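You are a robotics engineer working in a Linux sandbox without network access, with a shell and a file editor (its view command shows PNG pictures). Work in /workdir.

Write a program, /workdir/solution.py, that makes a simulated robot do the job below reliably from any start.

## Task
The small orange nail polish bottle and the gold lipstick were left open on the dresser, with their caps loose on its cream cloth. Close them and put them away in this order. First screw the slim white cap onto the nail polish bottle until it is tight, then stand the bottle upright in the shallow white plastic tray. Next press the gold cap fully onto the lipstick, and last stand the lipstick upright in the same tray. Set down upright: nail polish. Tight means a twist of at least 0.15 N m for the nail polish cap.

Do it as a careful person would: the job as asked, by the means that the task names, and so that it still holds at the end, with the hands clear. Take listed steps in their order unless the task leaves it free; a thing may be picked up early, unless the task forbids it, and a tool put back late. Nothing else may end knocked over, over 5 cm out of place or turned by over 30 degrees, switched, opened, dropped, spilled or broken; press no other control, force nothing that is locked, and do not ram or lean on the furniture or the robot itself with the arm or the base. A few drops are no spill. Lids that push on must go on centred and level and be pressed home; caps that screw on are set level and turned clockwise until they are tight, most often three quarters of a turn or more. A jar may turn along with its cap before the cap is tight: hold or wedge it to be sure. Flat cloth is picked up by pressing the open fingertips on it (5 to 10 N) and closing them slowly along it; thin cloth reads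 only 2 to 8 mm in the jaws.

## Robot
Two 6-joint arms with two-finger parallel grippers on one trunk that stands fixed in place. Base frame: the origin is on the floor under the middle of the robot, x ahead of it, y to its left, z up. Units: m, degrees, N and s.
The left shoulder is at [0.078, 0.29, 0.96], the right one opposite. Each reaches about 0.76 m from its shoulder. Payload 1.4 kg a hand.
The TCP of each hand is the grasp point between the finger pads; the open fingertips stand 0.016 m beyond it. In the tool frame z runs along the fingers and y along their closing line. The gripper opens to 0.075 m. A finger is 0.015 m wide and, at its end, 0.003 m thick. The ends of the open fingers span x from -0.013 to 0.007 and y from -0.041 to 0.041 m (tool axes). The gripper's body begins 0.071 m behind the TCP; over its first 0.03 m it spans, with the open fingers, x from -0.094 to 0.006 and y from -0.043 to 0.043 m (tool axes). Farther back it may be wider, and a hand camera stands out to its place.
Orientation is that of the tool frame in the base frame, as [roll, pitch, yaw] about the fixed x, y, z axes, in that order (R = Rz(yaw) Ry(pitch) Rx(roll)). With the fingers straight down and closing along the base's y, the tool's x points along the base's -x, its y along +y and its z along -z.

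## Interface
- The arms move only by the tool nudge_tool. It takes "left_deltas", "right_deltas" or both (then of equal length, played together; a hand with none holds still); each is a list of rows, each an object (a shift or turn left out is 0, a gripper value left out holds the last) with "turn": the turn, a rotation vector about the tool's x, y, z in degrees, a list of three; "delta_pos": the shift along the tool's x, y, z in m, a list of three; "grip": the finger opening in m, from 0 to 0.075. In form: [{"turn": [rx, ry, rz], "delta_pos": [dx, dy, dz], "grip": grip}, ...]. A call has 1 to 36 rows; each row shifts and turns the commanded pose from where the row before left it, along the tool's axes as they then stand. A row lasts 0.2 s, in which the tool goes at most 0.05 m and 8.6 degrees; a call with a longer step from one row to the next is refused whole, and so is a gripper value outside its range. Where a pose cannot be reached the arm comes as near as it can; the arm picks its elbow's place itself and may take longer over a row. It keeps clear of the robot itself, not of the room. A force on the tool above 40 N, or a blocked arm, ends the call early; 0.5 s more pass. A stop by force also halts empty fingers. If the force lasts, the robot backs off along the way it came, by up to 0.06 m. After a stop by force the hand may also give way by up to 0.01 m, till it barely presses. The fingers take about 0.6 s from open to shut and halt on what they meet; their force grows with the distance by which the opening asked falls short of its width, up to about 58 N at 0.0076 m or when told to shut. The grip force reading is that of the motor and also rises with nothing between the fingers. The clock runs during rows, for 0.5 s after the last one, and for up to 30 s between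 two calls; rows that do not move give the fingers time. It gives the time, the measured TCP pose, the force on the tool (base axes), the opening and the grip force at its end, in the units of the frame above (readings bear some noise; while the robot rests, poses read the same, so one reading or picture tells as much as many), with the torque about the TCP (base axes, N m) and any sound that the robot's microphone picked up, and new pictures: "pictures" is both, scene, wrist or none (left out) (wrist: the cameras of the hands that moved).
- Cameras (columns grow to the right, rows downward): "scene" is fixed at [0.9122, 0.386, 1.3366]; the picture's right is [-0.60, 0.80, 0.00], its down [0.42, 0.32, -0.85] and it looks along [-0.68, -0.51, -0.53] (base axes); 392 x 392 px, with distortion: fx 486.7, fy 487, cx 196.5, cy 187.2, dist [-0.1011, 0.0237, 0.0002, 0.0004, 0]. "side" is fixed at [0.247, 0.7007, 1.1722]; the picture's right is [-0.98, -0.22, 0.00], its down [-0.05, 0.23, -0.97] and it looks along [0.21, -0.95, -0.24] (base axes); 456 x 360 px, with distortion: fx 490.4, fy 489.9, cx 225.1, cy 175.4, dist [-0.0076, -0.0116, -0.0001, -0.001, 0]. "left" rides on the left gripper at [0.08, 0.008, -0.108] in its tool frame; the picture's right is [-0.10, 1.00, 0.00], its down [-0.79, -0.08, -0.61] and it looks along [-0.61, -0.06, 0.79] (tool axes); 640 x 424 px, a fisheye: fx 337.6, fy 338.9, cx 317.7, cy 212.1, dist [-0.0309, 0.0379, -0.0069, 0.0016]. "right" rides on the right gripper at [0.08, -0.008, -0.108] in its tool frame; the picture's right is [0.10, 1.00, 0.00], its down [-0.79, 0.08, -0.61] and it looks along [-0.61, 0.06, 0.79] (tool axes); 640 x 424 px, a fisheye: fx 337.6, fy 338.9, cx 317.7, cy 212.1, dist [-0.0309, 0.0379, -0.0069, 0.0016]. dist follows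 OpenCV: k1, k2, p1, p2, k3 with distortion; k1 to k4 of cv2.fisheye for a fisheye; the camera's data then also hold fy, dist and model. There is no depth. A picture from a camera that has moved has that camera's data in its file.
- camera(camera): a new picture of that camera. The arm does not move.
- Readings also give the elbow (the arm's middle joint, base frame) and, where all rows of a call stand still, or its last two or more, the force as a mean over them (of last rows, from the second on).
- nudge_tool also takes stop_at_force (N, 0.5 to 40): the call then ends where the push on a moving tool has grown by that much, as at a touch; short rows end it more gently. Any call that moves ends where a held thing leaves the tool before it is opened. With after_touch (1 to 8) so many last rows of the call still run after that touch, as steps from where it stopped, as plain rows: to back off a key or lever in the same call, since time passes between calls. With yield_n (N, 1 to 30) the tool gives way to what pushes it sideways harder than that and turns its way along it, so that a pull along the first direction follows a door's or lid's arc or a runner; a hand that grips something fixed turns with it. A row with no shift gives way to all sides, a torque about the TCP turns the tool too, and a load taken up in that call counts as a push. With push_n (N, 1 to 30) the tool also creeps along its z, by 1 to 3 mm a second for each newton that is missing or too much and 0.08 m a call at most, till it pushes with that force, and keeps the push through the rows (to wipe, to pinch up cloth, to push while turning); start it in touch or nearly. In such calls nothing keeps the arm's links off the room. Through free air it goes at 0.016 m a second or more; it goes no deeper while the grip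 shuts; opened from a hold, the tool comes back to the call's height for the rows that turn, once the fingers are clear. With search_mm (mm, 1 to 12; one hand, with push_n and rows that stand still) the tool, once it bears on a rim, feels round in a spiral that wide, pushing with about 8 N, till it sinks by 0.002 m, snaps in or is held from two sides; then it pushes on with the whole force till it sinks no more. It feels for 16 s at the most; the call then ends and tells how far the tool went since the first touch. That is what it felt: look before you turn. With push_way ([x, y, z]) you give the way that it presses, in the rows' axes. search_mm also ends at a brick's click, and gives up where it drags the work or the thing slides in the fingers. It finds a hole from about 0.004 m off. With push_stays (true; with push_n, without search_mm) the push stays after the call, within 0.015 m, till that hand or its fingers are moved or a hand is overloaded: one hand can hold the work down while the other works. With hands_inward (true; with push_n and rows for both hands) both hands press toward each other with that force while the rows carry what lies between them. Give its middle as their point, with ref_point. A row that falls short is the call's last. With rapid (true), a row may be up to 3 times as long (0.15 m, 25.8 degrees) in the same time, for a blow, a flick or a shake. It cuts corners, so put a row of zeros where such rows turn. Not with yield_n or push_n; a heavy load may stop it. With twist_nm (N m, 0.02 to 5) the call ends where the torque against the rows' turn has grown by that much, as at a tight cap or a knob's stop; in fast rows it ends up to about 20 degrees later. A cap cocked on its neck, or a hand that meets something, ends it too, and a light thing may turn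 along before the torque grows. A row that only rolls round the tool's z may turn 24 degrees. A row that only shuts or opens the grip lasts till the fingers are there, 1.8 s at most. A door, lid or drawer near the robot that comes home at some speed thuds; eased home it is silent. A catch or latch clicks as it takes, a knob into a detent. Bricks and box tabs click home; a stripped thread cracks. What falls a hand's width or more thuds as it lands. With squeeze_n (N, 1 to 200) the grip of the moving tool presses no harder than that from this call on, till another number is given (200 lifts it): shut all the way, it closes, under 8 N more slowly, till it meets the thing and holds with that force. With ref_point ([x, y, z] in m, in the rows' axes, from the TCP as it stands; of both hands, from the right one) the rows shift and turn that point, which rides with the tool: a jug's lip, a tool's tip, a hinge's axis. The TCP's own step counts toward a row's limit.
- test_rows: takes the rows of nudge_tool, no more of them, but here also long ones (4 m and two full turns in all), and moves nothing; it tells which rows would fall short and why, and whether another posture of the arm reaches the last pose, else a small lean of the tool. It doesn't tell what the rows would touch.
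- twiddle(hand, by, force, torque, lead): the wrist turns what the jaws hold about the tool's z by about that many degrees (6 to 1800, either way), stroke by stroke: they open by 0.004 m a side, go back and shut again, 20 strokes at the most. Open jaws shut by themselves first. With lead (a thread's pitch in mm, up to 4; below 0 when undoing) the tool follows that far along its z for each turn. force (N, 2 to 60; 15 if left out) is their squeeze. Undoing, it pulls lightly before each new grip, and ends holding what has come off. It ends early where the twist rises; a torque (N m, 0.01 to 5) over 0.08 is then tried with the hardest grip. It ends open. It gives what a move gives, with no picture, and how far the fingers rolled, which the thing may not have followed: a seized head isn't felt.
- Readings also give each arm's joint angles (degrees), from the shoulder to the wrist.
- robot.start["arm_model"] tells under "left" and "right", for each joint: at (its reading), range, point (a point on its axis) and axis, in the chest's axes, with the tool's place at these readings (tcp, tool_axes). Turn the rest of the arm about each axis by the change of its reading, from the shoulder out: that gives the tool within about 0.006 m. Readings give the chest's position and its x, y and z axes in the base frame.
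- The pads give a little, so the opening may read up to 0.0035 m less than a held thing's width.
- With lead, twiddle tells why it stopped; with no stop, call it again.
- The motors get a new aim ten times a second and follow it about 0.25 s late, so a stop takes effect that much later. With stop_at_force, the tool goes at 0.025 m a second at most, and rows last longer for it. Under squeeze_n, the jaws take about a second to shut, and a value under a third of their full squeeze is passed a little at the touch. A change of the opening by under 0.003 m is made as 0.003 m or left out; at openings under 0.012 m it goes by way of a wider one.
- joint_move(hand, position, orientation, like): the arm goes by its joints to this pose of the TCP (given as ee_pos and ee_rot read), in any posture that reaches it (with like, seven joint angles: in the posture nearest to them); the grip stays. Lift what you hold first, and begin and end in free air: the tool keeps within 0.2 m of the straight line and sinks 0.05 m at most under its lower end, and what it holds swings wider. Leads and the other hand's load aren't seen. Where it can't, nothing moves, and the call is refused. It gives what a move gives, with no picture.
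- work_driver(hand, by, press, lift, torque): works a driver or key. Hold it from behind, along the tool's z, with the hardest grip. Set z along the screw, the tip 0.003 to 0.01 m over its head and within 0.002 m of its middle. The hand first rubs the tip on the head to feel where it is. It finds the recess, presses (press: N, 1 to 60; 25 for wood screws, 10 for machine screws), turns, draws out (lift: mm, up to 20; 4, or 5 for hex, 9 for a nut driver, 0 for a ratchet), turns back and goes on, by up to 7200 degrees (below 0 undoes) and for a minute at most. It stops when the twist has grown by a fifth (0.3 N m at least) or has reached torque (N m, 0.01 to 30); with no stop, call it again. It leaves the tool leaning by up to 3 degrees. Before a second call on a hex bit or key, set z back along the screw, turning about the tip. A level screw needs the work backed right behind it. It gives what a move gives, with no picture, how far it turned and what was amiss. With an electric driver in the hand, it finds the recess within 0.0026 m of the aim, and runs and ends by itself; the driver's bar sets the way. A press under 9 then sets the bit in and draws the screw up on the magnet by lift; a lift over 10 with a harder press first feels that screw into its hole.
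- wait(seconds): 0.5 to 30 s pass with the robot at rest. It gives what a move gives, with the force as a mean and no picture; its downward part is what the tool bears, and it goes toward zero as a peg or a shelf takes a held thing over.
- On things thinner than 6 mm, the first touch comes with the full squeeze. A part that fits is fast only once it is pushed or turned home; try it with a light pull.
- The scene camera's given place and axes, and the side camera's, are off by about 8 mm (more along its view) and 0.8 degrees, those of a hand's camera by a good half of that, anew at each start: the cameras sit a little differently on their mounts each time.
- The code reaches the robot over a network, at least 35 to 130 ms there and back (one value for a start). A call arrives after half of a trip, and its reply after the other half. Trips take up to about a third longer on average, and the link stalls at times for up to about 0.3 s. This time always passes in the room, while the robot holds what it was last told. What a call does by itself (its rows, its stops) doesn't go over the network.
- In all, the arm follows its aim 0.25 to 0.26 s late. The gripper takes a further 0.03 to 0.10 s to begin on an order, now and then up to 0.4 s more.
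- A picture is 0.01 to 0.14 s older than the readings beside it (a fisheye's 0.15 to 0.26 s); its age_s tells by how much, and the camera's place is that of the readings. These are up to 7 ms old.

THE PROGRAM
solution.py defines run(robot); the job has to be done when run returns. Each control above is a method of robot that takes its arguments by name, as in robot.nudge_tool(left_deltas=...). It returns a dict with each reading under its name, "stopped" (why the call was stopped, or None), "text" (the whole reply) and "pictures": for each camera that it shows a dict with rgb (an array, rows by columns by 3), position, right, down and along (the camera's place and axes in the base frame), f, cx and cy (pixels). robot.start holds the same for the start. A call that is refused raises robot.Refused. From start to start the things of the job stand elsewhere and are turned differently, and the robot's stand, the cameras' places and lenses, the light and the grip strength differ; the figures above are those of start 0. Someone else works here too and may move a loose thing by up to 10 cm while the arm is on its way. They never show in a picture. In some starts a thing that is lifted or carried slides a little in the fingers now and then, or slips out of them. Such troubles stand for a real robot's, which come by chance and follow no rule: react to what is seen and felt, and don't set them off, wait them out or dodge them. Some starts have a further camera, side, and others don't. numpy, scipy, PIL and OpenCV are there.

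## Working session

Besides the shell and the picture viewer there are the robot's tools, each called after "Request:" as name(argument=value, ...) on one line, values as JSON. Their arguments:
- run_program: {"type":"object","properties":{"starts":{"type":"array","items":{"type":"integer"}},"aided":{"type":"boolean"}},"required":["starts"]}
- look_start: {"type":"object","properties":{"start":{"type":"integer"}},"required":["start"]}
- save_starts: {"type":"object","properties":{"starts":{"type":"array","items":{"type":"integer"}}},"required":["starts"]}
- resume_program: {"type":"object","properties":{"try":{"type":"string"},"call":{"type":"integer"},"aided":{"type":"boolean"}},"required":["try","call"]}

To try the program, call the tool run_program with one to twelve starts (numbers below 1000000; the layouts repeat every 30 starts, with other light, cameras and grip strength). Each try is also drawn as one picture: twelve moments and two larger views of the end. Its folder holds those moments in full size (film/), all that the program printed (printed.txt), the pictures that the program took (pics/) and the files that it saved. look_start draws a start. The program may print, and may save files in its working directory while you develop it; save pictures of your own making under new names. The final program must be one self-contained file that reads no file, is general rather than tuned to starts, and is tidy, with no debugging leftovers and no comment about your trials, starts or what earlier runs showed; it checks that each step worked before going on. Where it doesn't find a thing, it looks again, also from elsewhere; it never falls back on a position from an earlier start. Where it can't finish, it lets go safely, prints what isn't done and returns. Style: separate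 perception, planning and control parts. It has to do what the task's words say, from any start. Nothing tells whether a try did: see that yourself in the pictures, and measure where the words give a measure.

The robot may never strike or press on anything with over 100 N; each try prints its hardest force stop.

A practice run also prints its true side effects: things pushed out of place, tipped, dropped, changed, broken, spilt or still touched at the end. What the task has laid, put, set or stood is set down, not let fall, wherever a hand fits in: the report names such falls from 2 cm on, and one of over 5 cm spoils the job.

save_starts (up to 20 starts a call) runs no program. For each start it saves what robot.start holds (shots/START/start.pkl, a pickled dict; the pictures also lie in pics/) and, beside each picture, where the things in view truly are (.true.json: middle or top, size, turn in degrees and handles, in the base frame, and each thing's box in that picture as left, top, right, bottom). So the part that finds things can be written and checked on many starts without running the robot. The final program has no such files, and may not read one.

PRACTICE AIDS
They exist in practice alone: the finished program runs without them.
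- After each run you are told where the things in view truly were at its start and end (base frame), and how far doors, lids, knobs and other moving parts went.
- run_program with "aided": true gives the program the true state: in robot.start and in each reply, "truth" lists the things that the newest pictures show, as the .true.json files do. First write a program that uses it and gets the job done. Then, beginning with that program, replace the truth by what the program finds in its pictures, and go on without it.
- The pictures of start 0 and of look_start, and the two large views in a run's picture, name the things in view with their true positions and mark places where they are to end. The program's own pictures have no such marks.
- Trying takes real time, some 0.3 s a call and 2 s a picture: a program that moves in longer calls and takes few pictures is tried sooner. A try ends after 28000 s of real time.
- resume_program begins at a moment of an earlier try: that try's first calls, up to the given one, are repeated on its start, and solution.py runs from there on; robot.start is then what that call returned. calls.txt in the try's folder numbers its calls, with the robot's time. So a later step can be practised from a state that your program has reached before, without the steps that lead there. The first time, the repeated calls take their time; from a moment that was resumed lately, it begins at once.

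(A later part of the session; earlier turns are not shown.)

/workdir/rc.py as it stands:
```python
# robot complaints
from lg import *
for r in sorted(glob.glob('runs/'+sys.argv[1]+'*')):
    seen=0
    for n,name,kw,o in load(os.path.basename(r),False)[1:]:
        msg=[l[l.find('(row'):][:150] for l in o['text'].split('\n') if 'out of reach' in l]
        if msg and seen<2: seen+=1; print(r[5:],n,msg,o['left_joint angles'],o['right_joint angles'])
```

```bash
cd /workdir && cat src/5_control.py && cat src/3_finding.py
```

```text
# =============================================================================
# Control: moving soft, sticky joints to true poses
# =============================================================================

class Friction:
    """Learns how far each joint trails its command: a sag, plus a slack against the way it goes."""

    def __init__(self):
        self.lag = np.c_[np.zeros(6), [0.2, 0.8, 0.5, 0.35, 0.3, 0.2]] * DEG
        self.doubt = np.tile(np.diag([0.2, 0.12]) ** 2, (6, 1, 1)) * DEG ** 2

    def lead(self, way):
        return self.lag[:, 0] + self.lag[:, 1] * way

    def learn(self, way, shortfall, travel):
        self.doubt[:, 0, 0] += (0.04 * DEG) ** 2 + (0.01 * travel) ** 2
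        self.doubt[:, 1, 1] += (0.02 * DEG) ** 2
        noise = np.array([0.06, 0.12, 0.2, 0.2, 0.08, 0.06]) * DEG
        for j in np.flatnonzero(way):
            row = np.array([1, way[j]])
            gain = self.doubt[j] @ row / (row @ self.doubt[j] @ row + noise[j] ** 2)
            self.lag[j] += gain * np.clip(shortfall[j], -3 * noise[j], 3 * noise[j])
            self.doubt[j] -= np.outer(gain, row @ self.doubt[j])


class Hand:
    """One arm. Its joints stick, so the command leads each one by what its friction takes."""

    OPEN = 0.075
    STIFFNESS = np.array([80, 73, 73, 10, 10, 10])  # N m per radian
    MOST_LEAD = 18 * DEG

    def __init__(self, robot, tracker, side):
        self.robot, self.tracker, self.side, self.arm = robot, tracker, side, tracker.arms[side]
        self.aim, self.friction = read_pose(robot.start, side), Friction()
        self.reply, self.snapped, self.adrift, self.squeezing = robot.start, False, False, False

    @property
    def pose(self):
        return self.tracker[self.side]

    @property
    def joints(self):
        return self.tracker.joints[self.side]

    @property
    def opening(self):
        return self.tracker.openings[self.side]

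    @property
    def is_holding(self):
        """Whether the shut fingers have something between them."""
        return self.squeezing and self.opening > 6 * MM

    def call(self, control, **arguments):
        try:
            self.reply = getattr(self.robot, control)(**arguments)
        except self.robot.Refused as refusal:
            raise Trouble(f"the robot refuses: {refusal}") from None
        self.tracker.read(self.reply)
        self.snapped |= any(sound in str(self.reply.get("heard")) for sound in ("snap", "click"))
        return self.reply

    def send(self, aims, grip=None, **options):
        """Command the tool along these poses (as the robot reads them), one row each."""
        rows = []
        for aim in aims:
            for step in line(self.aim, aim, 45 * MM, 8 * DEG):
                change = inverse(self.aim) @ step
                shift, turn = np.round(change[:3, 3], 4), np.round(rotation_vector(change[:3, :3]) / DEG, 1)
                rows.append({"delta_pos": shift.tolist(), "turn": turn.tolist()})
                self.aim = self.aim @ offset(np.r_[shift, turn * DEG])
        if grip is not None:
            rows[0]["grip"] = float(grip)
        for first in range(0, len(rows), 36):
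            reply = self.call("nudge_tool", **{self.side + "_deltas": rows[first:first + 36]}, **options)
            if reply["stopped"] or "out of reach" in reply["text"]:
                self.aim, self.adrift = read_pose(reply, self.side), not reply["stopped"]
                raise Trouble(reply["stopped"] or f"the {self.side} arm is held back")

    def drive(self, aims):
        """Command the joints along these angles."""
        self.send([self.arm.forward(self.arm.within_limits(q, 1.5 * DEG)) for q in aims])

    def anchor(self):
        """If the robot has cut a command short, let the command start anew from where the arm is."""
        if self.adrift:
            position, angles, joints = (self.reply[self.side + key] for key in ("_ee_pos", "_ee_rot", "_joint angles"))
            aim = read_pose(self.reply, self.side)
            with suppress(Trouble):
                self.call("joint_move", hand=self.side, position=position, orientation=angles, like=joints)
                self.aim, self.adrift = aim, False

    def follow(self, path, free=True):
        """Take the joints along a list of readings; a move through free air has to arrive."""
        path, way, aims = np.array([self.joints] + list(path)), np.zeros(6), []
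        for k in range(len(path) - 1):
            ahead = path[min(k + 3, len(path) - 1)] - path[k]
            way = np.where(np.abs(ahead) > 0.03 * DEG, np.sign(ahead), way)
            aims += [q + self.friction.lead(way) for q in path[k + (k > 0):k + 2]]
        self.drive(aims + aims[-1:])
        if free and not self.adrift:
            miss = difference(self.arm.forward(self.joints), self.arm.forward(path[-1]))
            self.adrift = np.linalg.norm(miss[:3]) > 15 * MM or np.linalg.norm(miss[3:]) > 4 * DEG
            if self.adrift:
                raise Trouble(f"the {self.side} hand has met something")
            self.friction.learn(way, path[-1] - self.joints, np.abs(path[-1] - path[0]).max())

    def joint_path(self, poses):
        path = [self.joints]
        for goal in poses:
            q, miss = self.tracker.joints_for(self.side, goal, path[-1])
            if miss > 1 * MM:
                raise Trouble(f"the {self.side} hand cannot reach {np.round(goal[:3, 3], 3)}")
            path.append(q)
        return path[1:]

    def slide(self, goal, step=10 * MM):
        """Move the tool straight to a true pose."""
        self.follow(self.joint_path(line(self.pose, goal, step, step / (4 * MM) * DEG)))

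    def settle(self, goal, step=10 * MM, within=0.7 * MM, tries=3):
        """Move straight to a true pose and work off what is left, if need be by a stroke from above."""
        for _ in range(tries):
            self.slide(goal, step)
            left = difference(self.pose, goal)
            if np.linalg.norm(left[:3]) < within and np.linalg.norm(left[3:]) < within / (1 * MM) * DEG:
                break
        if abs(left[2]) > 3.5 * MM:
            self.sink(goal, 10 * MM)

    def sink(self, goal, fall, lift_first=True):
        """Go down evenly by fall, ending at goal. The same stroke repeats within some tenths of a millimetre."""
        heights = np.linspace(fall, 0, int(fall / MM) + 1)
        path = self.joint_path([shifted(goal, UP * h) for h in heights])
        run = (path[-1] - path[0]) / fall
        way = np.where(np.abs(run) > 0.02 * DEG / MM, np.sign(run), 0)
        aims = [path[0] + self.friction.lead(-way)] * (2 * lift_first)
        aims += [q + self.friction.lead(way) for q in path + path[-1:]]
        self.drive(aims)

    def travel(self, corners):
        """Move briskly from corner to corner, starting and ending each leg gently."""
        path = [self.joints]
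        for a, b in zip([self.pose] + corners, corners):
            count = len(line(a, b, 22 * MM, 4.5 * DEG)) + 1
            for share in 0.5 - 0.5 * np.cos(np.pi * np.arange(1, count + 1) / count):
                path.append(self.tracker.joints_for(self.side, between(a, b, share), path[-1])[0])
        self.follow(path[1:])
        self.anchor()

    def ease(self):
        """Stop pushing or twisting."""
        self.drive([self.joints] * 2)

    def lift(self, rise):
        self.travel([shifted(self.pose, UP * rise)])

    def draw_back(self):
        self.travel([shifted(backed(self.pose, 0.04), UP * 0.005)])

    def grip(self, opening, squeeze=200):
        self.squeezing = not opening
        self.send([self.aim], grip=opening, squeeze_n=squeeze)
        return self.opening

    def roll(self, start, first, last):
        """Roll about the z axis of the pose start, from one angle to another."""
        angles = np.linspace(first, last, int(abs(last - first) / (6 * DEG)) + 2)[1:]
        self.follow(self.joint_path([start @ pose(axes=rotation(UP * angle)) for angle in angles]), free=False)

    def press(self, goal, most):
        """Press straight down at goal, harder and harder, until something snaps or the force is most (N).

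        The joints are springs, so a force comes from leading each by its share of it.
        """
        def bear(forces):
            self.drive([q + give * force for force in [*forces, forces[-1]]])
            return forces[-1]

        q = self.joint_path([goal])[0]
        give = self.arm.jacobian(q)[2] / -self.STIFFNESS
        most, force = min(most, self.MOST_LEAD / np.abs(give).max()), 0
        while force < most and not self.snapped:
            force = bear(np.minimum(force + np.arange(1, 4), most))
        bear(np.linspace(force, 0, int(force / 1.5) + 1))


# =============================================================================
# Perception: finding the things, the tray and the dresser's front edge
# =============================================================================

def grid(frame, half, step):
    """Points of a square in a frame's x-y plane; x grows along the rows."""
    x, y = np.meshgrid(*[np.arange(-round(half / step), round(half / step) + 1) * step] * 2)
    return place(frame, np.stack([x, y, 0 * x], axis=-1))


def rough_match(view, name, solid, middles, axis):
    """A quick measure of how well a picture shows a thing at each of many places."""
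    paint, pixels = paint_image(view, name), view.project(middles)
    likely = view.shows(pixels) & (sample(paint, pixels) > 0.35)
    middles = middles[likely][:, None]
    rays = unit(middles - view.eye)
    levels = np.linspace(0.1, 0.92, 7) * solid.height
    spine, radii = middles + (levels[:, None] - solid.height / 2) * axis, solid.radius_at(levels)[:, None]
    aside, ends = unit(np.cross(rays, axis)), np.array([[-1.0], [1.0]])
    away = np.cross(axis, aside) * np.sign(-rays @ axis)[..., None]
    rims = middles + ends * (solid.height / 2 * axis + solid.profile[[1, -2], :1] * away)
    steps, pale = [], []
    for edge, outward in ((spine + radii * aside, aside), (spine - radii * aside, -aside),
                          (rims, ends * np.cross(aside, rays))):
        pixels = view.project(np.array([edge - 3 * MM * outward, edge + 3 * MM * outward]))
        steps.append(paint_step(name, *sample(paint, pixels)).mean(axis=1))
        pale.append(sample(view.paints["pale"], pixels).min(axis=0).mean(axis=1))
    scores = np.zeros(likely.shape, np.float32)
    scores[likely] = 0.7 * np.minimum(steps[0], steps[1]) + 0.3 * steps[2]
    if solid.paint == "white":
        scores[likely] *= ramp(np.mean(pale, axis=0), 0.65, 0.95)
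    if solid is SOLIDS[LIPSTICK]:
        scores[likely] *= ramp(sample(view.paints["pink"], view.project(spine[:, -2:])).max(axis=1), 0.1, 0.5)
    return scores


def fine_match(view, parts, known):
    """How well a view shows a thing and its cap, given as (name, pose) pairs, as far as they are not much hidden."""
    doubt, least_share = 3, 0.75
    if len(parts) > 1:
        doubt, least_share = (3 * MM * view.focal[0] / np.linalg.norm(parts[0][1][:3, 3] - view.eye)) ** 2, 0.3
    matches, shift = [], 0
    for name, where in parts:
        outline, share = solid_outline(view, name, where, known + [part for part in parts if part[0] != name], 2 * MM)
        if share <= least_share:
            break
        outline.pixels += shift
        shift, match = best_shift(outline, name, doubt * np.eye(2))
        matches.append(match)
    return matches


def search(views, name, riders, near, half, axes, known):
    """The pose at which several views show a thing best, resting on a level square, and how well.

    riders and known list (name, pose) pairs: of its cap in its own frame, and of the things that it is not to be
    taken for. In a single view, whose tilt may be some degrees off, the thing's size tells how far away it is.
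    """
    solid, peaks = CAPPED_LIPSTICK if name == LIPSTICK and riders else SOLIDS[name], []
    bodies = [place(there, SOLIDS[other].corners(1 * MM)) for other, there in known if other in SOLIDS]
    frees, floor = [1 - view.cover(bodies) for view in views], grid(pose(near), half, 3 * MM)
    for axis in axes:
        middles = floor + UP * (axis[2] * solid.height / 2 + np.hypot(*axis[:2]) * solid.radius)
        scores = [rough_match(view, name, solid, middles, axis) * sample(free, view.project(middles))
                  for view, free in zip(views, frees)]
        total = sum(cv2.dilate(score, np.ones((3, 3))) for score in scores) + 0.2 * sum(scores)
        tops = (total == cv2.dilate(total, np.ones((9, 9)))) & (total > 0.3)
        peaks += [(middle, axis) for middle in middles[tops][np.argsort(-total[tops])[:1 if axis[:2].any() else 8]]]
    best, eye = (None, 0), views[-1].eye
    for peak, axis in peaks:
        for middle in eye + np.outer(1.07 ** np.arange(-4, 5) if len(views) == 1 else 1, peak - eye):
            where = pose(middle - axis * solid.height / 2, axes_along(axis) @ rotation(UP * azimuth_of(axis)))
            parts = [(name, where)] + [(rider, where @ seat) for rider, seat in riders]
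            around = grid(pose(middle), 4 * MM, 2 * MM)
            scores = [matches + ([] if riders else [rough_match(view, name, solid, around, axis).max()])
                      for view in views if (matches := fine_match(view, parts, known))]
            if sum(len(pair) == 2 for pair in scores) >= min(2, len(views)):
                best = max(best, (where, np.concatenate(scores).mean()), key=lambda entry: entry[1])
    return best


def tilted_axes(tilts):
    """Directions all round, about ten degrees apart, at these angles (degrees) from the upright."""
    return [UP * np.cos(tilt) + heading(azimuth) * np.sin(tilt) for tilt in np.array(tilts) * DEG
            for azimuth in np.linspace(0, 2 * np.pi, max(1, round(36 * np.sin(tilt))), endpoint=False)]


def rolled(image, rows, columns):
    """The image with each pixel replaced by the one so many rows and columns on."""
    return np.roll(image, (-rows, -columns), (0, 1))


def from_above(view, frame, half, step):
    """A square of a plane as a view shows it; the layers are brightness (log), paleness and whether it is seen."""
    pixels = view.project(grid(frame, half, step))
    light = np.log(sample(view.rgb, pixels).sum(axis=-1) + 30)
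    return np.dstack([light, sample(view.paints["pale"], pixels), view.shows(pixels, 8)]).astype(np.float32)


def turned_layers(image, degrees):
    size = len(image)
    return cv2.split(cv2.warpAffine(image, cv2.getRotationMatrix2D((size // 2, size // 2), degrees, 1), (size, size)))


def find_tray(views, near, reach, turn=90):
    """The tray's pose, within reach and so many degrees' turn of the pose near, and how well its bright rim shows."""
    step, half, centre, best = 2 * MM, reach + 0.105, shifted(near, UP * Tray.HEIGHT), (None, 0)
    images = [from_above(view, centre, half, step) for view in views]
    allowed = np.linalg.norm(grid(pose(), half, step), axis=-1) < reach
    length, width = np.round(Tray.HALF / step).astype(int)
    for yaw in np.arange(-turn, turn + 1, 2.5):
        layers, score = [turned_layers(image, yaw) for image in images], 1
        count = sum(shown for _, _, shown in layers) + 0.1
        for down, right in ((1, 0), (-1, 0), (0, 1), (0, -1)):
            rim = 0.03
            for light, pale, shown in layers:
                drop = light - 0.7 * rolled(light, 2 * down, 2 * right) - 0.3 * rolled(light, -2 * down, -2 * right)
                rim += shown * cv2.dilate(pale * ramp(drop, 0.02, 0.15), np.ones((3, 1) if down else (1, 3)))
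            side = (2 * length - 7, 1) if down else (1, 2 * width - 7)
            score *= rolled(cv2.blur(rim / count, side, borderType=cv2.BORDER_CONSTANT), down * width, right * length)
        floor = cv2.blur((sum(pale * shown for _, pale, shown in layers) + 0.1) / count, (2 * length - 3, 2 * width - 3))
        score = cv2.blur(np.maximum(score, 0) ** 0.25 * floor, (3, 3)) * allowed
        if score.max() > best[1]:
            y, x = (np.array(np.unravel_index(score.argmax(), score.shape)) - len(score) // 2) * step
            best = centre @ pose(axes=rotation(UP * yaw * DEG)) @ pose([x, y, -Tray.HEIGHT]), score.max()
    return best


def find_hem(views, near):
    """A frame on the cloth's hem that faces the robot (x points onto the cloth), and how well the hem shows."""
    step, half, best = 3 * MM, 0.3, (None, 0)
    images = [from_above(view, pose(near), half, step) for view in views]
    for azimuth in azimuth_of(near) / DEG + np.arange(-75, 76):
        drops, count = 0, 0.1
        for light, pale, shown in (turned_layers(image, azimuth) for image in images):
            both = shown[:, 6:] * shown[:, :-6]
            drops, count = drops + both * pale[:, 6:] * ramp(light[:, 6:] - light[:, :-6], 0.1, 0.8), count + both
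        hem = np.convolve((drops / count)[45:-45, :len(count) // 2].mean(axis=0), np.ones(5) / 5, "same")
        if hem.max() > best[1]:
            best = pose(near, rotation(UP * azimuth * DEG)) @ pose([(hem.argmax() + 3) * step - half, 0, 0]), hem.max()
    return best


class Eyes:
    """Takes pictures with the hands' cameras and keeps the tracker up to date."""

    WORKSPACE = np.array([0.5, -0.03, 0.0]), 0.35
    WOOD_RIM = 0.025
    FOUND, FOUND_ORANGE = 0.74, 0.6

    def __init__(self, robot, tracker):
        self.robot, self.tracker, self.views = robot, tracker, []
        self.missed, self.lost = dict.fromkeys(SOLIDS, 2), set()

    def look(self, side, names=tuple(SOLIDS), backdrop=None):
        """Take a picture and follow the named things in it; return those that were seen where expected."""
        tracker = self.tracker
        view = tracker.view(side, self.robot.camera(camera=side)["pictures"][side])
        if backdrop:
            view.fade_backdrop(backdrop)
        self.views = [old for old in self.views[-3:] if np.linalg.norm(old.eye - view.eye) > 0.03] + [view]
        matches = tracker.follow(view, [name for name in tracker.solids if name in names and not self.is_lost(name)])
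        for name, match in matches.items():
            self.missed[name] = 0 if tracker.is_seen(name, match) else self.missed[name] + 1
        return [name for name in matches if not self.missed[name]]

    def is_lost(self, name):
        return name in self.lost or self.tracker.carrier(name) in self.lost

    def last_views(self, count=4):
        return [self.tracker.review(view) for view in self.views[-count:-1]] + self.views[-1:]

    def shows(self, name, where, height):
        """Whether the last view shows the paint of a thing at this pose, at some height of its near side."""
        view, solid = self.views[-1], SOLIDS[name]
        near_side = azimuth_of(place(inverse(where), view.eye)) + np.array([-40, 0, 40]) * DEG
        rim = place(where, [UP * height + solid.radius_at(height) * heading(angle) for angle in near_side])
        return sample(view.paints[solid.paint], view.project(rim)).max() > 0.6

    def shows_neck(self):
        return self.shows(BOTTLE, self.tracker[BOTTLE], SOLIDS[BOTTLE].height - 1 * MM)

    def find_missed(self):
        """Search the last views for the things that were missed.

        The faint white cap may be missed once. A cap waits for its base, which is easier to tell.
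        """
        for name in SOLIDS:
            if name in BASES and self.missed[BASES[name]]:
                continue
            if self.missed[name] > (name == WHITE_CAP) and self.tracker.things.get(name, [TABLE])[0] == TABLE:
                self.find(name)

    def whereabouts(self, name, half):
        """The middle and half the side of the square of the dresser top in which a thing can be."""
        near, half = (self.tracker[name][:3, 3], half) if name in self.tracker.things else self.WORKSPACE
        return np.r_[near[:2], self.tracker.table_height], half

    def seek(self, name, fallen=False):
        """Where the last views show a thing, or None; it takes several for the faint white cap or a fallen thing."""
        tracker, several = self.tracker, fallen or name == WHITE_CAP
        views, load = self.last_views(3 if several else 1), tracker.load(name)
        if several and len(views) < 2:
            return None
        known = [(other, tracker[other]) for other in tracker.things
                 if other not in (FRONT, name, *load) and not self.missed.get(other) and not self.is_lost(other)]
        riders = [(cap, inverse(tracker[name]) @ tracker[cap]) for cap in load]
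        tilts = [0, 90, 65, 45, 25][:1 if not fallen else 2 if name == WHITE_CAP else None]
        where, score = search(views, name, riders, *self.whereabouts(name, 0.18), tilted_axes(tilts), known)
        return where if score > (self.FOUND_ORANGE if several and name == BOTTLE else self.FOUND) else None

    def find(self, name, fallen=False):
        """Search the last views for a thing and follow it from there; tell whether it was found."""
        tracker, view, where = self.tracker, self.views[-1], self.seek(name, fallen)
        if where is None:
            return False
        if is_upright(where):
            doubt = 5 if fallen or name == WHITE_CAP else 12
            tracker.sight(name, view.side, where, spread(doubt, doubt, doubt, 0.1, 0.1, 0.1))
            tracker.ground(name)
        else:
            tracker.sight(name, view.side, where, spread(4, 5, 5, 10, 3 + 20 * where[2, 2], 0.1))
        tracker.follow(view, [name, *tracker.load(name)])
        self.missed[name] = 0
        self.lost.discard(name)
        return True

    def note(self, landmark, where):
        self.tracker.sight(landmark, self.views[-1].side, where, spread(1, 1, 1, 0.1, 0.1, 0.1))
        return True

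    def find_tray(self):
        """Search the last views for the tray; tell whether it was found."""
        near, half = self.whereabouts(TRAY, 0.22)
        where, score = find_tray(self.last_views(), pose(near), half - 0.105)
        return score > 0.52 and self.note(TRAY, where)

    def sees_tray(self):
        """Whether the last view shows the tray about where it is expected."""
        where, score = find_tray(self.views[-1:], self.tracker[TRAY], 0.014, 5)
        return score > 0.42 and self.note(TRAY, where)

    def find_front(self):
        """Search the last views for the cloth's hem, which runs along the dresser's front edge."""
        near = np.mean([self.tracker[name][:3, 3] for name in self.tracker.solids], axis=0)
        where, score = find_hem(self.last_views(), near)
        if score > 0.4:
            self.note(FRONT, where @ pose([-self.WOOD_RIM, 0, 0]))
```

```bash
cd /workdir && cat dev.py x.py y.py ed.py tr.sh; cat src/2_tracker.py
```

```text
# ---------------------------------------------------------------- dev harness
import pickle, os, time, traceback, copy, sys
np.set_printoptions(precision=2, suppress=True, linewidth=200)
TN = {BOTTLE: 'nail polish', WHITE_CAP: 'nail polish cap', LIPSTICK: 'lipstick', GOLD_CAP: 'lipstick cap'}
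SN = {BOTTLE: 'B', WHITE_CAP: 'W', LIPSTICK: 'L', GOLD_CAP: 'G'}
def log(*a):
    with open('trace.txt', 'a') as f: print(f'[{R.n}]', *a, file=f)
class Logged:
    def __init__(s, robot):
        s.r = robot; s.start = robot.start; s.Refused = robot.Refused; s.log = []; s.truth = {}; s.n = 0; s.note(None, {}, robot.start)
    def note(s, name, kw, o):
        for t in o.get('truth') or []: s.truth[t['name'] + ('_top' if 'top' in t else '')] = dict(t, n=s.n)
        e = dict(o); e['pictures'] = {k: {a: b for a, b in p.items() if a != 'rgb'} for k, p in (o.get('pictures') or {}).items()}
        s.log.append((s.n, name, kw, e))
        if s.n and (o.get('heard') or o.get('stopped')): log('!!', o.get('heard'), o.get('stopped'))
    def __getattr__(s, name):
        if name.startswith('__') or name == 'r': raise AttributeError(name)
        f = getattr(s.r, name)
        def g(**kw):
            s.n += 1; o = f(**kw); s.note(name, kw, o); return o
        return g
    def __getstate__(s): return {k: v for k, v in s.__dict__.items() if k not in ('r', 'Refused', 'start')}
    def __setstate__(s, d): s.__dict__.update(d)
    def save(s): pickle.dump(s.log, open('log.pkl', 'wb'))
class _P(pickle.Pickler):
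    def persistent_id(s, o):
        if isinstance(o, type) and globals().get(o.__name__) is o and o.__module__ == __name__: return o.__name__
class _U(pickle.Unpickler):
    def persistent_load(s, n): return globals()[n]
def checkpoint(job):
    v, job.eyes.views = job.eyes.views, []
    _P(open(f'ck_{R.n}.pkl', 'wb'), 2).dump((R, job)); job.eyes.views = v
def P(p): return '(%.0f %.0f %.0f az%.0f p%.0f)' % (*(p[:3, 3] * 1e3), hand_azimuth(p) / DEG, np.degrees(np.arccos(-p[2, 2])))
def tell(h, tag='', goal=None):
    o = h.reply; s = h.side
    e = '' if goal is None else 'err %s' % (difference(goal, h.pose)[:3] * 1e3).round(1)
    log(f"{s[0]} {tag} t{o['t']} {P(h.pose)} {e} F{o[s+'_ft_force']} w{o[s+'_width']}")
def wrap(cls, name, after=None, before=None):
    f = getattr(cls, name, None) if isinstance(cls, type) else cls.get(name)
    if f is None: return
    def g(*a, **k):
        if before: before(*a, **k)
        r = f(*a, **k)
        try:
            if after: after(r, *a, **k)
        except Exception as e: log('hook', name, repr(e))
        return r
    g.__name__ = name
    setattr(cls, name, g) if isinstance(cls, type) else cls.__setitem__(name, g)
def _things(m, T, view, names):
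    Q = T.poses(); out = []
    for n in names:
        t = R.truth.get(TN[n]); c = place(Q[n], UP * SOLIDS[n].height / 2)
        out.append(SN[n] + ('(-)' if n not in m else '(%.2f) %s/%.0f' % (m[n], ' '.join('%.0f' % x for x in c * 1e3), np.degrees(np.arccos(min(1, Q[n][2, 2])))) + ('' if t is None or t['n'] != R.n else ' d%s/%s' % (','.join('%.0f' % x for x in (c - t['centre']) * 1e3), t['tilt']))))
    log('   see', view.side[0], '; '.join(out))
wrap(Tracker, 'follow', _things)
wrap(Tracker, 'view', before=lambda T, side, p: R.log[-1][3].__setitem__('tracker', {k: copy.deepcopy(v) for k, v in T.__dict__.items() if k != 'arms'}))
wrap(Hand, 'settle', lambda r, h, g, *a, **k: tell(h, 'settle', g))
wrap(Hand, 'grip', lambda r, h, *a, **k: tell(h, 'grip'))
wrap(Hand, 'press', lambda r, h, *a, **k: log('press', r, 'Fz', [e[3]['left_ft_force'][2] for e in R.log[-4:]]))
wrap(Hand, 'sink', lambda r, h, g, fall, lift_first=True: lift_first or tell(h, 'sink', g))
wrap(Skills, 'go', lambda r, j, h, g: tell(h, 'go', g))
wrap(Room, 'best', lambda r, room, o, purpose, *a: log('   plan', room.side[0], purpose, P(r), 'crowd %.2f' % room.crowding(r), np.array(list(room.gaps(r))).round(1)))
def _route(r, room, goal):
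    ps = [room.poses[room.side]] + r
    g = np.array([list(room.gaps(between(a, b, s))) for a, b in zip(ps, ps[1:]) for s in np.linspace(0.1, 0.9, 7)])
    if g.size and g.min() < 0.6: log('   route', len(r), g.min(axis=0).round(1), [SN.get(n, n[:4]) for n in room.frames])
wrap(Room, 'route', _route)
wrap(globals(), 'search', lambda r, v, name, *a: log('   search', SN[name], len(v), '%.2f' % r[1], None if r[0] is None else (place(r[0], UP * SOLIDS[name].height / 2) * 1e3).round(), None if r[0] is None else 'az%.0f tilt%.0f' % (azimuth_of(r[0][:3, 2]) / DEG, np.arccos(min(1, r[0][2, 2])) / DEG), 'true', [R.truth.get(TN[name], {}).get(k) for k in ('centre', 'tilt', 'n')]))
def _tray(r, v, *a):
    t = R.truth.get('pod tray'); log('   tray', len(v), '%.2f' % r[1], None if r[0] is None else (r[0][:3, 3] * 1e3).round(), t and (t['centre'], t['n']))
wrap(globals(), 'find_tray', _tray)
wrap(globals(), 'find_hem', lambda r, v, *a: log('   hem %.2f' % r[1], azimuth_of(r[0][:3, 0]) / DEG))
_gap = lambda f: (rotation(-UP * f.azimuth) @ f.gap * 1e3).round(2)
wrap(Fitting, 'rehearse', lambda r, f, gap, *a: log('rehearsed', SN[f.cap], (rotation(-UP * f.azimuth) @ gap * 1e3).round(1), _gap(f), 'trim', (f.trim * 1e3).round(1)))
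wrap(Fitting, 'lower', lambda r, f, h: log('lowered', SN[f.cap], _gap(f)))
wrap(Fitting, 'look', lambda r, f: log('   gap', _gap(f))  or r and log('   bare'))
wrap(Job, 'twist', lambda r, j, n: log('twist', n, '%.2f %.2f' % (r, -j.tracker[BOTTLE][:3, 2] @ j.right.reply['left_torque']), j.right.opening))
_cg = Tracker.check_grip
def _check_grip(T, view, name):
    c = T.covariance.trace(); _cg(T, view, name)
    if T.covariance.trace() > c * 1.00001: log('   SLID?', SN[name], view.side)
Tracker.check_grip = _check_grip
def _step(name):
    def f(j, *a, **k):
        log('==', name, 'cpu %.0f' % time.process_time()); checkpoint(j); R.save()
        if name == 'get_clear' and STOP_AT_TROUBLE: R.camera(camera=LEFT); R.camera(camera=RIGHT); raise SystemError('stop at trouble')
    return f
for _n in ('survey', 'cap_bottle', 'screw', 'stow_bottle', 'cap_lipstick', 'press', 'stow_lipstick', 'get_clear', 'stand_up'): wrap(Job, _n, before=_step(_n))
STOP_AT_TROUBLE = False
RESUME = None
CLEAR = False
def run(robot):
    global R
    if RESUME:
        R, job = _U(open('/workdir/runs/' + RESUME, 'rb')).load(); R.r = robot; R.Refused = robot.Refused; R.start = robot.start; job.__dict__.setdefault('dropped', set()); job.troubles = min(job.troubles, 2)
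        for h in job.hands: h.__dict__.setdefault('squeezing', bool(job.tracker.load(h.side)))
    else:
        R = Logged(robot); job = Job(R)
    try:
        if RESUME and CLEAR:
            for h in job.hands: attempt('get clear', job.get_clear, h)
        job.run()
    except SystemError: pass
    except Exception: print(traceback.format_exc()[-500:])
    R.save(); print('calls', R.n, 'cpu %.0f' % time.process_time())
STOP_AT_TROUBLE=False
import re
START = int(re.search(r'start(\d+)', os.getcwd()).group(1))
# start: (thing, hand, n-th long move with it, share, tilt about tool x,y)
DROPS = {221: (BOTTLE, LEFT, 0, 0.55, 0, 0), 222: (BOTTLE, LEFT, 0, 0.75, 0, 0), 223: (BOTTLE, LEFT, 0, 0.9, 0, 20), 224: (BOTTLE, RIGHT, 0, 0.3, 0, 25),
         225: (BOTTLE, RIGHT, 0, 0.7, 25, 0), 226: (BOTTLE, LEFT, 0, 0.4, 0, 0)}
_drive = Hand.drive
def _inj(h, aims):
    d = DROPS.get(START)
    if d and not RESUME and h.side == d[1] and h.tracker.load(h.side)[:1] == [d[0]] and sys._getframe(3).f_code.co_name == 'go':
        if d[2] > 0: DROPS[START] = (d[0], d[1], d[2] - 1, *d[3:])
        else:
            del DROPS[START]
            ps = [h.arm.forward(q) for q in aims]; k = max(1, int(d[3] * len(ps)) - 2)
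            ps = [p @ offset(np.r_[0, 0, 0, d[4], d[5], 0] * DEG * min(1, (i + 1) / k)) for i, p in enumerate(ps)]
            h.send(ps[:k]); h.send(ps[k:k + 4], grip=h.opening + 0.008); h.send([h.aim], grip=0)
            log('INJECTED DROP', d)
            raise Trouble('injected drop')
    _drive(h, aims)
Hand.drive = _inj
def _stop(j): raise SystemError
UNTIL_BOTTLE = True
if UNTIL_BOTTLE: Job.cap_lipstick = _stop
RESUME='032_start220/ck_112.pkl'; CLEAR=True
def sub(p,a,b,n=1):
    p={'g':'src/0_geometry.py','i':'src/1_images.py','t':'src/2_tracker.py','f':'src/3_finding.py','p':'src/4_planning.py','c':'src/5_control.py','j':'src/6_job.py'}.get(p,p)
    s=open(p).read(); assert s.count(a)>=1,(p,a); assert n==0 or s.count(a)==1,('many',a); open(p,'w').write(s.replace(a,b))
def span(p,a,b,new):
    p={'g':'src/0_geometry.py','i':'src/1_images.py','t':'src/2_tracker.py','f':'src/3_finding.py','p':'src/4_planning.py','c':'src/5_control.py','j':'src/6_job.py'}.get(p,p)
    s=open(p).read(); i=s.index(a); j=s.index(b,i+1) if b else len(s); open(p,'w').write(s[:i]+new+s[j:])
#!/bin/bash
# tr.sh RUN from to : condensed trace
awk -v a=$2 -v b=${3:-9999} '{n=substr($1,2)+0} n>=a && n<=b' runs/$1/trace.txt | sed -E "s/; (${4:-L|G})\([^;]*//g; s/ F\[[^]]*\]//" | grep -v "plan . rest\|plan . look on\| go t\|see . ${5:-L}(\|see . $" | cut -c1-150
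# =============================================================================
# Perception: where the hands and the things truly are
# =============================================================================

def spread(*millimetres_and_degrees):
    return np.array(millimetres_and_degrees) * ([MM] * 3 + [DEG] * 3)


class Tracker:
    """An iterated Kalman filter over the arms' errors and the things' poses.

    Each arm has offsets of its joints, an offset of its camera's mount and
    some play that changes as it moves. Each thing has a pose on a carrier:
    the dresser top, a hand or another thing. The measurements are edges of
    the things and of the fingers in the hands' pictures.
    """

    JOINT_OFFSETS = np.array([0.6, 2, 2, 3.5, 2, 3]) * DEG
    MOUNT = spread(4, 4, 4, 0.3, 0.3, 0.3)
    PLAY = spread(1.5, 1.5, 1.5, 0.25, 0.25, 0.25)
    STANDING = spread(20, 20, 0.2, 0.1, 0.1, 0.1)
    CREEP = spread(0.1, 0.1, 0.05, 0.02, 0.02, 0)
    HELD_CREEP = spread(0.3, 0.3, 0.3, 0.5, 0.5, 0)
    SHARED_EDGE_NOISE = np.array([0.3, 0.3, 0.5])
    SEEN, SEEN_IN_HAND = 0.42, 0.33

    def __init__(self, start):
        self.arms, self.blocks, sigmas = {side: Arm(start, side) for side in (LEFT, RIGHT)}, {}, []
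        for key, sigma in ([((side, "joints"), self.JOINT_OFFSETS) for side in self.arms]
                           + [((side, "mount"), self.MOUNT) for side in self.arms]
                           + [((side, "play"), self.PLAY) for side in self.arms]
                           + [(TABLE, [0.05])] + [(name, self.STANDING) for name in (*SOLIDS, TRAY, FRONT)]):
            self.blocks[key] = slice(len(sigmas), len(sigmas) + len(sigma))
            sigmas += list(sigma)
        self.state, self.covariance = np.zeros(len(sigmas)), np.diag(np.square(sigmas))
        self.state[self.blocks[TABLE]] = 0.8
        self.things, self.joints, self.openings, self.tints = {}, {}, {}, {}
        self.mounts = {side: inverse(read_pose(start, side)) @ View(start["pictures"][side], side).pose
                       for side in self.arms}
        self.read(start)

    def read(self, reply):
        """Take over the arms' readings; the play changes as the arms move."""
        for side, arm in self.arms.items():
            rough = np.array(reply[side + "_joint angles"])[Arm.JOINTS] * DEG
            q = arm.solve(read_pose(reply, side), rough)[0]
            travel = np.abs(q - self.joints.get(side, q)).max()
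            keep = np.exp(-travel / (40 * DEG) - 0.02 * (travel > 0.1 * DEG))
            block = self.blocks[side, "play"]
            self.state[block] *= keep
            self.covariance[block] *= keep
            self.covariance[:, block] *= keep
            self.loosen((side, "play"), self.PLAY * np.sqrt(1 - keep ** 2))
            self.joints[side], self.openings[side] = q, reply[side + "_width"]

    def loosen(self, key, sigma):
        block = self.blocks[key]
        self.covariance[block, block] += np.diag(np.square(sigma))

    def put(self, name, carrier, where, sigma):
        """Note that a thing is at about this pose and rides on that carrier."""
        block = self.blocks[name]
        self.things[name] = carrier, inverse(self.poses()[carrier]) @ where
        self.state[block] = self.covariance[block] = self.covariance[:, block] = 0
        self.loosen(name, sigma)

    def hand_over(self, name, carrier, sigma):
        """Note that a thing now rides on another carrier, and may have moved by about sigma."""
        block, slopes, where = self.blocks[name], self.slopes(), self[name]
        twists = (slopes[name] - slopes[carrier]).T
        change = np.eye(len(self.state))
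        change[block] = np.c_[(twists[:, :3] + np.cross(twists[:, 3:], where[:3, 3])) @ where[:3, :3],
                              twists[:, 3:] @ where[:3, :3]].T
        self.covariance = change @ self.covariance @ change.T
        self.things[name], self.state[block] = (carrier, inverse(self[carrier]) @ where), 0
        self.loosen(name, sigma)

    def seat(self, name, carrier, height, sigma):
        """Note that a thing has come to rest upright on a carrier, at this height on it."""
        self.hand_over(name, carrier, sigma)
        self.things[name] = carrier, pose([*self.things[name][1][:2, 3], height])
        known = np.arange(len(self.state))[self.blocks[name]][2:]
        self.covariance[known] = self.covariance[:, known] = 0
        self.covariance[known, known] = np.square(self.STANDING[2:])

    def insist(self, name, rows, misses):
        """Update the filter with the knowledge that some lengths are nil; rows tell how they go with a thing's pose."""
        slopes = np.zeros((len(rows), len(self.state)))
        slopes[:, self.blocks[name]] = rows
        doubt = slopes @ self.covariance @ slopes.T + np.eye(len(rows)) * (0.3 * MM) ** 2
        gain = self.covariance @ slopes.T @ np.linalg.inv(doubt)
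        self.state -= gain @ misses
        self.covariance -= gain @ slopes @ self.covariance

    def sight(self, name, side, where, sigma):
        """Note a pose on the dresser such that it shares later corrections of the camera that saw it."""
        self.put(name, side, where, sigma)
        self.hand_over(name, TABLE, np.zeros(6))

    def floor_at(self, point):
        """The height of the cloth, or of the tray's floor, under a point."""
        in_tray = TRAY in self.things and Tray.beyond_wall(place(inverse(self[TRAY]), point)) < 0
        return self.table_height + Tray.FLOOR * in_tray

    def ground(self, name):
        """Note that a thing that has just been sighted stands upright on the floor under it."""
        height = self.floor_at(self.middle(name)) - self.table_height
        self.insist(name, np.eye(6)[2:3], self.things[name][1][2:3, 3] - height)
        self.seat(name, TABLE, height, np.zeros(6))

    def pinch(self, name, side):
        """Note that a hand has shut on a thing, whose axis is thus midway between the pads."""
        self.hand_over(name, side, spread(1, 1, 1.5, 1.5, 1.5, 0.1))
        block, seat = self.blocks[name], self.things[name][1]
        closing, points = seat[1, :3], np.outer([0.25, 0.75], UP * SOLIDS[name].height)
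        for motion in (np.r_[closing, 0, 0, 0] * 5 * MM, np.r_[0, 0, 0, np.cross(UP, closing)] * closing[2]):
            self.covariance[block, block] += np.outer(motion, motion)
        self.insist(name, np.c_[[closing, closing], np.cross(points, closing)], place(seat, points)[:, 1])

    @property
    def solids(self):
        return [name for name in SOLIDS if name in self.things]

    def carrier(self, name):
        return self.things[name][0]

    def load(self, carrier):
        """The things that ride on a carrier, and those that ride on them."""
        riders = [name for name in self.solids if self.carrier(name) == carrier]
        return riders + [name for rider in riders for name in self.load(rider)]

    def poses(self, state=None):
        """The true poses of the dresser top, the tools, their cameras and the known things."""
        state = self.state if state is None else state
        out = {TABLE: pose(UP * state[self.blocks[TABLE]])}
        for side, arm in self.arms.items():
            joints, mount, play = (state[self.blocks[side, part]] for part in ("joints", "mount", "play"))
            out[side] = arm.forward(self.joints[side] + joints) @ offset(play)
            out[side, "camera"] = out[side] @ self.mounts[side] @ offset(mount)
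        for name in sorted(self.things, key=lambda n: self.things[n][0] in SOLIDS):
            carrier, seat = self.things[name]
            out[name] = out[carrier] @ seat @ offset(state[self.blocks[name]])
        return out

    def __getitem__(self, key):
        return self.poses()[key]

    def middle(self, name):
        return place(self[name], UP * SOLIDS[name].height / 2)

    @property
    def table_height(self):
        return self.state[self.blocks[TABLE]][0]

    def joints_for(self, side, goal, near, margin=2 * DEG):
        """The joint readings at which the tool is truly at goal, and by how much they miss it."""
        offsets, play = (self.state[self.blocks[side, part]] for part in ("joints", "play"))
        return self.arms[side].solve(goal @ inverse(offset(play)), near, margin, offsets)

    def slopes(self):
        """For each pose, its twist about the base's origin per unit of each state variable."""
        backs = {key: inverse(p) for key, p in self.poses().items()}
        slopes = {key: np.zeros((6, len(self.state))) for key in backs}
        for i, nudge in enumerate(np.eye(len(self.state)) * 1e-6):
            for key, p in self.poses(self.state + nudge).items():
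                m = p @ backs[key]
                slopes[key][:, i] = np.r_[m[:3, 3], m[2, 1], m[0, 2], m[1, 0]] / 1e-6
        return slopes

    def view(self, side, picture):
        """Take in a picture; the fingers' edges in it tell how the camera sits on the hand."""
        first = side not in self.tints
        view = View(picture, side, self.tints.get(side))
        self.tints[side], view.joints = view.tint, self.joints[side]
        if first:
            shift = finger_shift(view, self.aim(view)[side], self.openings[side])
            self.state[self.blocks[side, "mount"]][:3] += shift @ self.mounts[side][:3, :3]
        self.fit(view, [side], (4, 3, 2, 2) if first else (2, 2), self.state)
        return view

    def aim(self, view):
        """Give a view the best known pose of its camera; return all poses."""
        poses, side = self.poses(), view.side
        view.pose = poses[side, "camera"]
        other = view.cover(hand_corners(poses[OTHER[side]], self.openings[OTHER[side]]))
        view.hidden = finger_mask(view, poses[side], self.openings[side]) + cv2.dilate(other, np.ones((5, 5)))
        return poses

    def review(self, view):
        """Give an older view the pose that its camera had, by what is now known of the arm."""
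        joints, mount = (self.state[self.blocks[view.side, part]] for part in ("joints", "mount"))
        view.pose = self.arms[view.side].forward(view.joints + joints) @ self.mounts[view.side] @ offset(mount)
        return view

    def outline(self, view, name, poses, step=1.2 * MM):
        others = [(other, poses[other]) for other in self.things if other not in (name, FRONT)]
        return solid_outline(view, name, poses[name], others, step)

    def measure(self, view, key, poses, reach):
        """The outline of a hand's fingers or of a thing, the distances to the picture's edges and their weight matrix."""
        if key in self.arms:
            outline = finger_outline(view, poses[key], self.openings[key])
            distances, clear = outline.edges(reach, 1.0, 20)
        else:
            outline = self.outline(view, key, poses)[0]
            distances, clear = outline.edges(reach, 0.4, 6)
            clear *= ramp(outline.beside(paint_image(view, key), -3), 0.05, 0.3)
        weights = np.diag(clear / (1 + (4 * distances / reach) ** 2))
        shared = np.c_[outline.across, np.ones(len(clear))]
        ties = np.linalg.inv(shared.T @ weights @ shared + np.diag(self.SHARED_EDGE_NOISE ** -2))
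        return outline, distances, weights - weights @ shared @ ties @ shared.T @ weights

    def fit(self, view, keys, reaches, guess):
        """Update the filter with the edges of these hands or things, starting from a guess of the state."""
        prior, slopes, information = self.state.copy(), self.slopes(), scaled_inverse(self.covariance)
        self.state = guess.copy()
        for reach in reaches:
            poses, total, pull = self.aim(view), information.copy(), information @ (prior - self.state)
            for key in keys:
                outline, distances, weights = self.measure(view, key, poses, reach)
                rows = outline.rows() @ (slopes[key] - slopes[view.side, "camera"])
                total += rows.T @ weights @ rows
                pull += rows.T @ weights @ distances
            self.covariance = scaled_inverse(total)
            self.state += self.covariance @ pull
        self.aim(view)

    def is_seen(self, name, match):
        """Whether an outline matches well enough; the fingers shade and hide much of a held thing."""
        return match > (self.SEEN_IN_HAND if self.carrier(name) in self.arms else self.SEEN)

    def spot(self, view, names):
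        """Find the things' outlines one by one, each near where the ones before let it be expected.

        Returns the state that this suggests and how well each thing matched; hidden ones are left out.
        """
        prior, covariance, slopes, matches = self.state.copy(), self.covariance, self.slopes(), {}
        for name in [n for n in SOLIDS if n in names]:
            outline, share = self.outline(view, name, self.aim(view), 2 * MM)
            if share > 0.3:
                across = outline.across
                rows = outline.rows() @ (slopes[name] - slopes[view.side, "camera"])
                rows = np.linalg.solve(across.T @ across + 0.1 * np.eye(2), across.T @ rows)
                doubt = rows @ covariance @ rows.T + np.eye(2)
                shift, matches[name] = best_shift(outline, name, doubt + np.eye(2))
                if self.is_seen(name, matches[name]):
                    gain = covariance @ rows.T @ np.linalg.inv(doubt)
                    self.state, covariance = self.state + gain @ shift, covariance - gain @ rows @ covariance
        guess, self.state = self.state, prior
        return guess, matches

    def check_grip(self, view, name):
        """Allow for a slide or turn of a held thing between the pads, if that fits the view clearly better."""
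        covariance, match = self.covariance.copy(), self.spot(view, [name])[1].get(name, 1)
        seat, block = inverse(self[self.carrier(name)]) @ self[name], self.blocks[name]
        closing, grip = seat[1, :3], inverse(seat)[:3, 3]
        for motion in (np.r_[UP, 0, 0, 0] * 8 * MM, np.r_[np.cross(closing, UP), 0, 0, 0] * 3 * MM,
                       np.r_[np.cross(grip, closing), closing] * 5 * DEG):
            self.covariance[block, block] += np.outer(motion, motion)
        if self.spot(view, [name])[1].get(name, 0) < max(match + 0.15, 0.5):
            self.covariance = covariance

    def shows_slides(self, view, name):
        """Whether a view can tell a slide: not of the faint cap from afar, nor of gold on gold."""
        if name == GOLD_CAP:
            return np.linalg.norm(self.middle(GOLD_CAP) - self.middle(LIPSTICK)) > 0.05
        return name != WHITE_CAP or self.carrier(name) == view.side

    def follow(self, view, names):
        """Follow the named things in a view; return how well each was seen, unless it was hidden."""
        for name in names:
            held = self.carrier(name) in self.arms
            self.loosen(name, self.HELD_CREEP if held else self.CREEP)
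            if held and self.shows_slides(view, name):
                self.check_grip(view, name)
        guess, matches = self.spot(view, names)
        self.fit(view, [name for name in matches if self.is_seen(name, matches[name])], (4, 4, 3, 2, 2), guess)
        return matches


def scaled_inverse(matrix):
    scale = np.outer(*[np.diag(matrix) ** -0.5] * 2)
    return np.linalg.inv(matrix * scale) * scale


def read_pose(reply, side):
    axes = Rotation.from_euler("xyz", reply[side + "_ee_rot"], degrees=True).as_matrix()
    return pose(reply[side + "_ee_pos"], axes)
```

```bash
cd /workdir && cat runs/034_start222/printed.txt | head -20; ./tr.sh 034_start222 58 100; python3 rc.py 034_start222 | head -8; ls runs/034_start222/*.pkl | head -20
```

```text
Trying to screw the white cap tight: injected drop
Trying to screw the white cap tight: the left arm is held back
Trying to screw the white cap tight: the left arm is held back
Trying to screw the white cap tight: the left arm is held back
Trying to screw the white cap tight: the left arm is held back
Trying to get clear: the right arm is held back
Trying to screw the white cap tight: the left arm is held back
Trying to screw the white cap tight: the left arm is held back
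Trying to screw the white cap tight: the left arm is held back
Not done: screw the white cap tight; stand the nail polish in the tray; set the gold cap on the lipstick; press the gold cap home; stand the lipstick in the tray.
calls 209 cpu 148
[61] INJECTED DROP ('nail polish bottle', 'left', 0, 0.75, 0, 0)
[61] == get_clear cpu 14
[62] == get_clear cpu 14
[63] l grip t96.0 (345 -140 892 az-74 p86)  w0.0
[64] l grip t96.8 (345 -140 892 az-74 p86)  w0.0119
[66] == screw cpu 15
[68] r grip t106.4 (224 -207 1001 az30 p15)  w0.0746
[74]    tray 1 0.70 [ 373. -168.  796.] ([0.384, -0.168, 0.819], 74)
[74]    search B 3 0.98 [ 358. -150.  812.] az-150 tilt90 true [[0.367, -0.151, 0.819], 93, 74]
[74]    see r B(1.07) 360 -150 810/93 d-7,1,-9/93; W(0.88) 330 -167 809/93 d-8,1,-9/93
[76]    see r B(1.01) 357 -150 813/94 d-10,1,-6/93; W(1.04) 327 -167 811/94 d-11,1,-7/93
[78]    see r B(0.99) 357 -151 815/93 d-10,0,-4/93; W(1.05) 327 -168 813/93 d-11,-0,-5/93
[80]    see r B(1.03) 356 -151 815/93 d-11,0,-4/93; W(0.98) 326 -168 813/93 d-12,-0,-5/93
[80]    tray 1 0.63 [ 371. -169.  798.] ([0.384, -0.168, 0.819], 80)
[80] == stand_up cpu 23
[80]    plan r take the fallen nail polish bottle (363 -153 826 az30 p16) crowd 0.45 [ 3.9 10.3  0.3  1.2  1.6  8.6]
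[80]    plan l take the fallen nail polish bottle (360 -151 826 az-150 p12) crowd 0.88 [ 7.5 12.5  0.1  1.2  2.7  4.9]
[80]    plan r take the fallen white cap (328 -171 822 az30 p20) crowd 0.77 [ 5.4 10.3  0.1  1.2  2.4  7.2]
[80]    plan l take the fallen white cap (325 -171 825 az-150 p12) crowd 1.00 [ 8.9 14.5  0.   1.4  3.   3.4]
[82] l grip t147.9 (224 205 1006 az-30 p16)  w0.0271
[82]    route 1 [ 3.5 12.5 16.9  3.8  2.2 10.3  4.6  6.4 -1.4] ['B', 'L', 'G', 'W', 'tray', 'dres']
[83] == get_clear cpu 33
[84] == get_clear cpu 33
[86] == screw cpu 34
[88] r grip t161.9 (241 -241 999 az18 p15)  w0.0746
[94]    tray 1 0.62 [ 371. -169.  798.] ([0.384, -0.168, 0.819], 94)
[94]    search B 3 1.04 [ 357. -149.  813.] az-150 tilt90 true [[0.367, -0.151, 0.819], 93, 94]
[94]    see r B(1.03) 357 -151 814/92 d-10,0,-5/93; W(1.07) 327 -168 812/92 d-11,-0,-6/93
[96]    see r B(1.02) 356 -150 815/93 d-11,1,-4/93; W(1.07) 326 -168 813/93 d-12,0,-5/93
[98]    see r B(0.97) 356 -151 816/92 d-11,-0,-3/93; W(0.94) 326 -168 814/92 d-12,-0,-4/93
[100]    see r B(1.03) 356 -151 816/92 d-11,-0,-3/93; W(0.90) 326 -168 814/93 d-12,-0,-4/93
[100]    tray 1 0.64 [ 371. -169.  799.] ([0.384, -0.168, 0.819], 100)
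[100] == stand_up cpu 42
[100]    plan r take the fallen nail polish bottle (362 -153 826 az30 p16) crowd 0.47 [ 4.  10.4  0.3  1.2  1.6  8.6]
[100]    plan l take the fallen nail polish bottle (360 -152 826 az-150 p12) crowd 0.90 [ 7.5 12.6  0.1  1.2  2.7  4.9]
[100]    plan r take the fallen white cap (327 -172 822 az30 p20) crowd 0.65 [ 5.5 10.4  0.2  1.2  2.4  7.2]
[100]    plan l take the fallen white cap (325 -171 825 az-150 p12) crowd 0.92 [ 8.9 14.6  0.   1.2  3.   3.4]
034_start222 83 ['(row 18: the arm would meet the other arm; short by 0.021 m and 6.0 degrees)'] [60.9, 18.7, 0.0, 93.1, 49.3, 93.0, -41.6] [28.9, -20.4, 0.0, 114.6, 69.4, 89.8, 2.7]
034_start222 103 ['(row 17: the arm would meet the other arm; short by 0.004 m and 1.0 degrees)'] [60.8, 19.5, 0.0, 92.7, 49.6, 93.3, -40.7] [28.7, -20.3, 0.0, 114.8, 69.3, 89.7, 3.0]
runs/034_start222/ck_0.pkl
runs/034_start222/ck_100.pkl
runs/034_start222/ck_103.pkl
runs/034_start222/ck_104.pkl
runs/034_start222/ck_106.pkl
runs/034_start222/ck_11.pkl
runs/034_start222/ck_120.pkl
runs/034_start222/ck_123.pkl
runs/034_start222/ck_124.pkl
runs/034_start222/ck_126.pkl
runs/034_start222/ck_140.pkl
runs/034_start222/ck_143.pkl
runs/034_start222/ck_144.pkl
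runs/034_start222/ck_146.pkl
runs/034_start222/ck_161.pkl
runs/034_start222/ck_164.pkl
runs/034_start222/ck_165.pkl
runs/034_start222/ck_167.pkl
runs/034_start222/ck_181.pkl
runs/034_start222/ck_184.pkl
```

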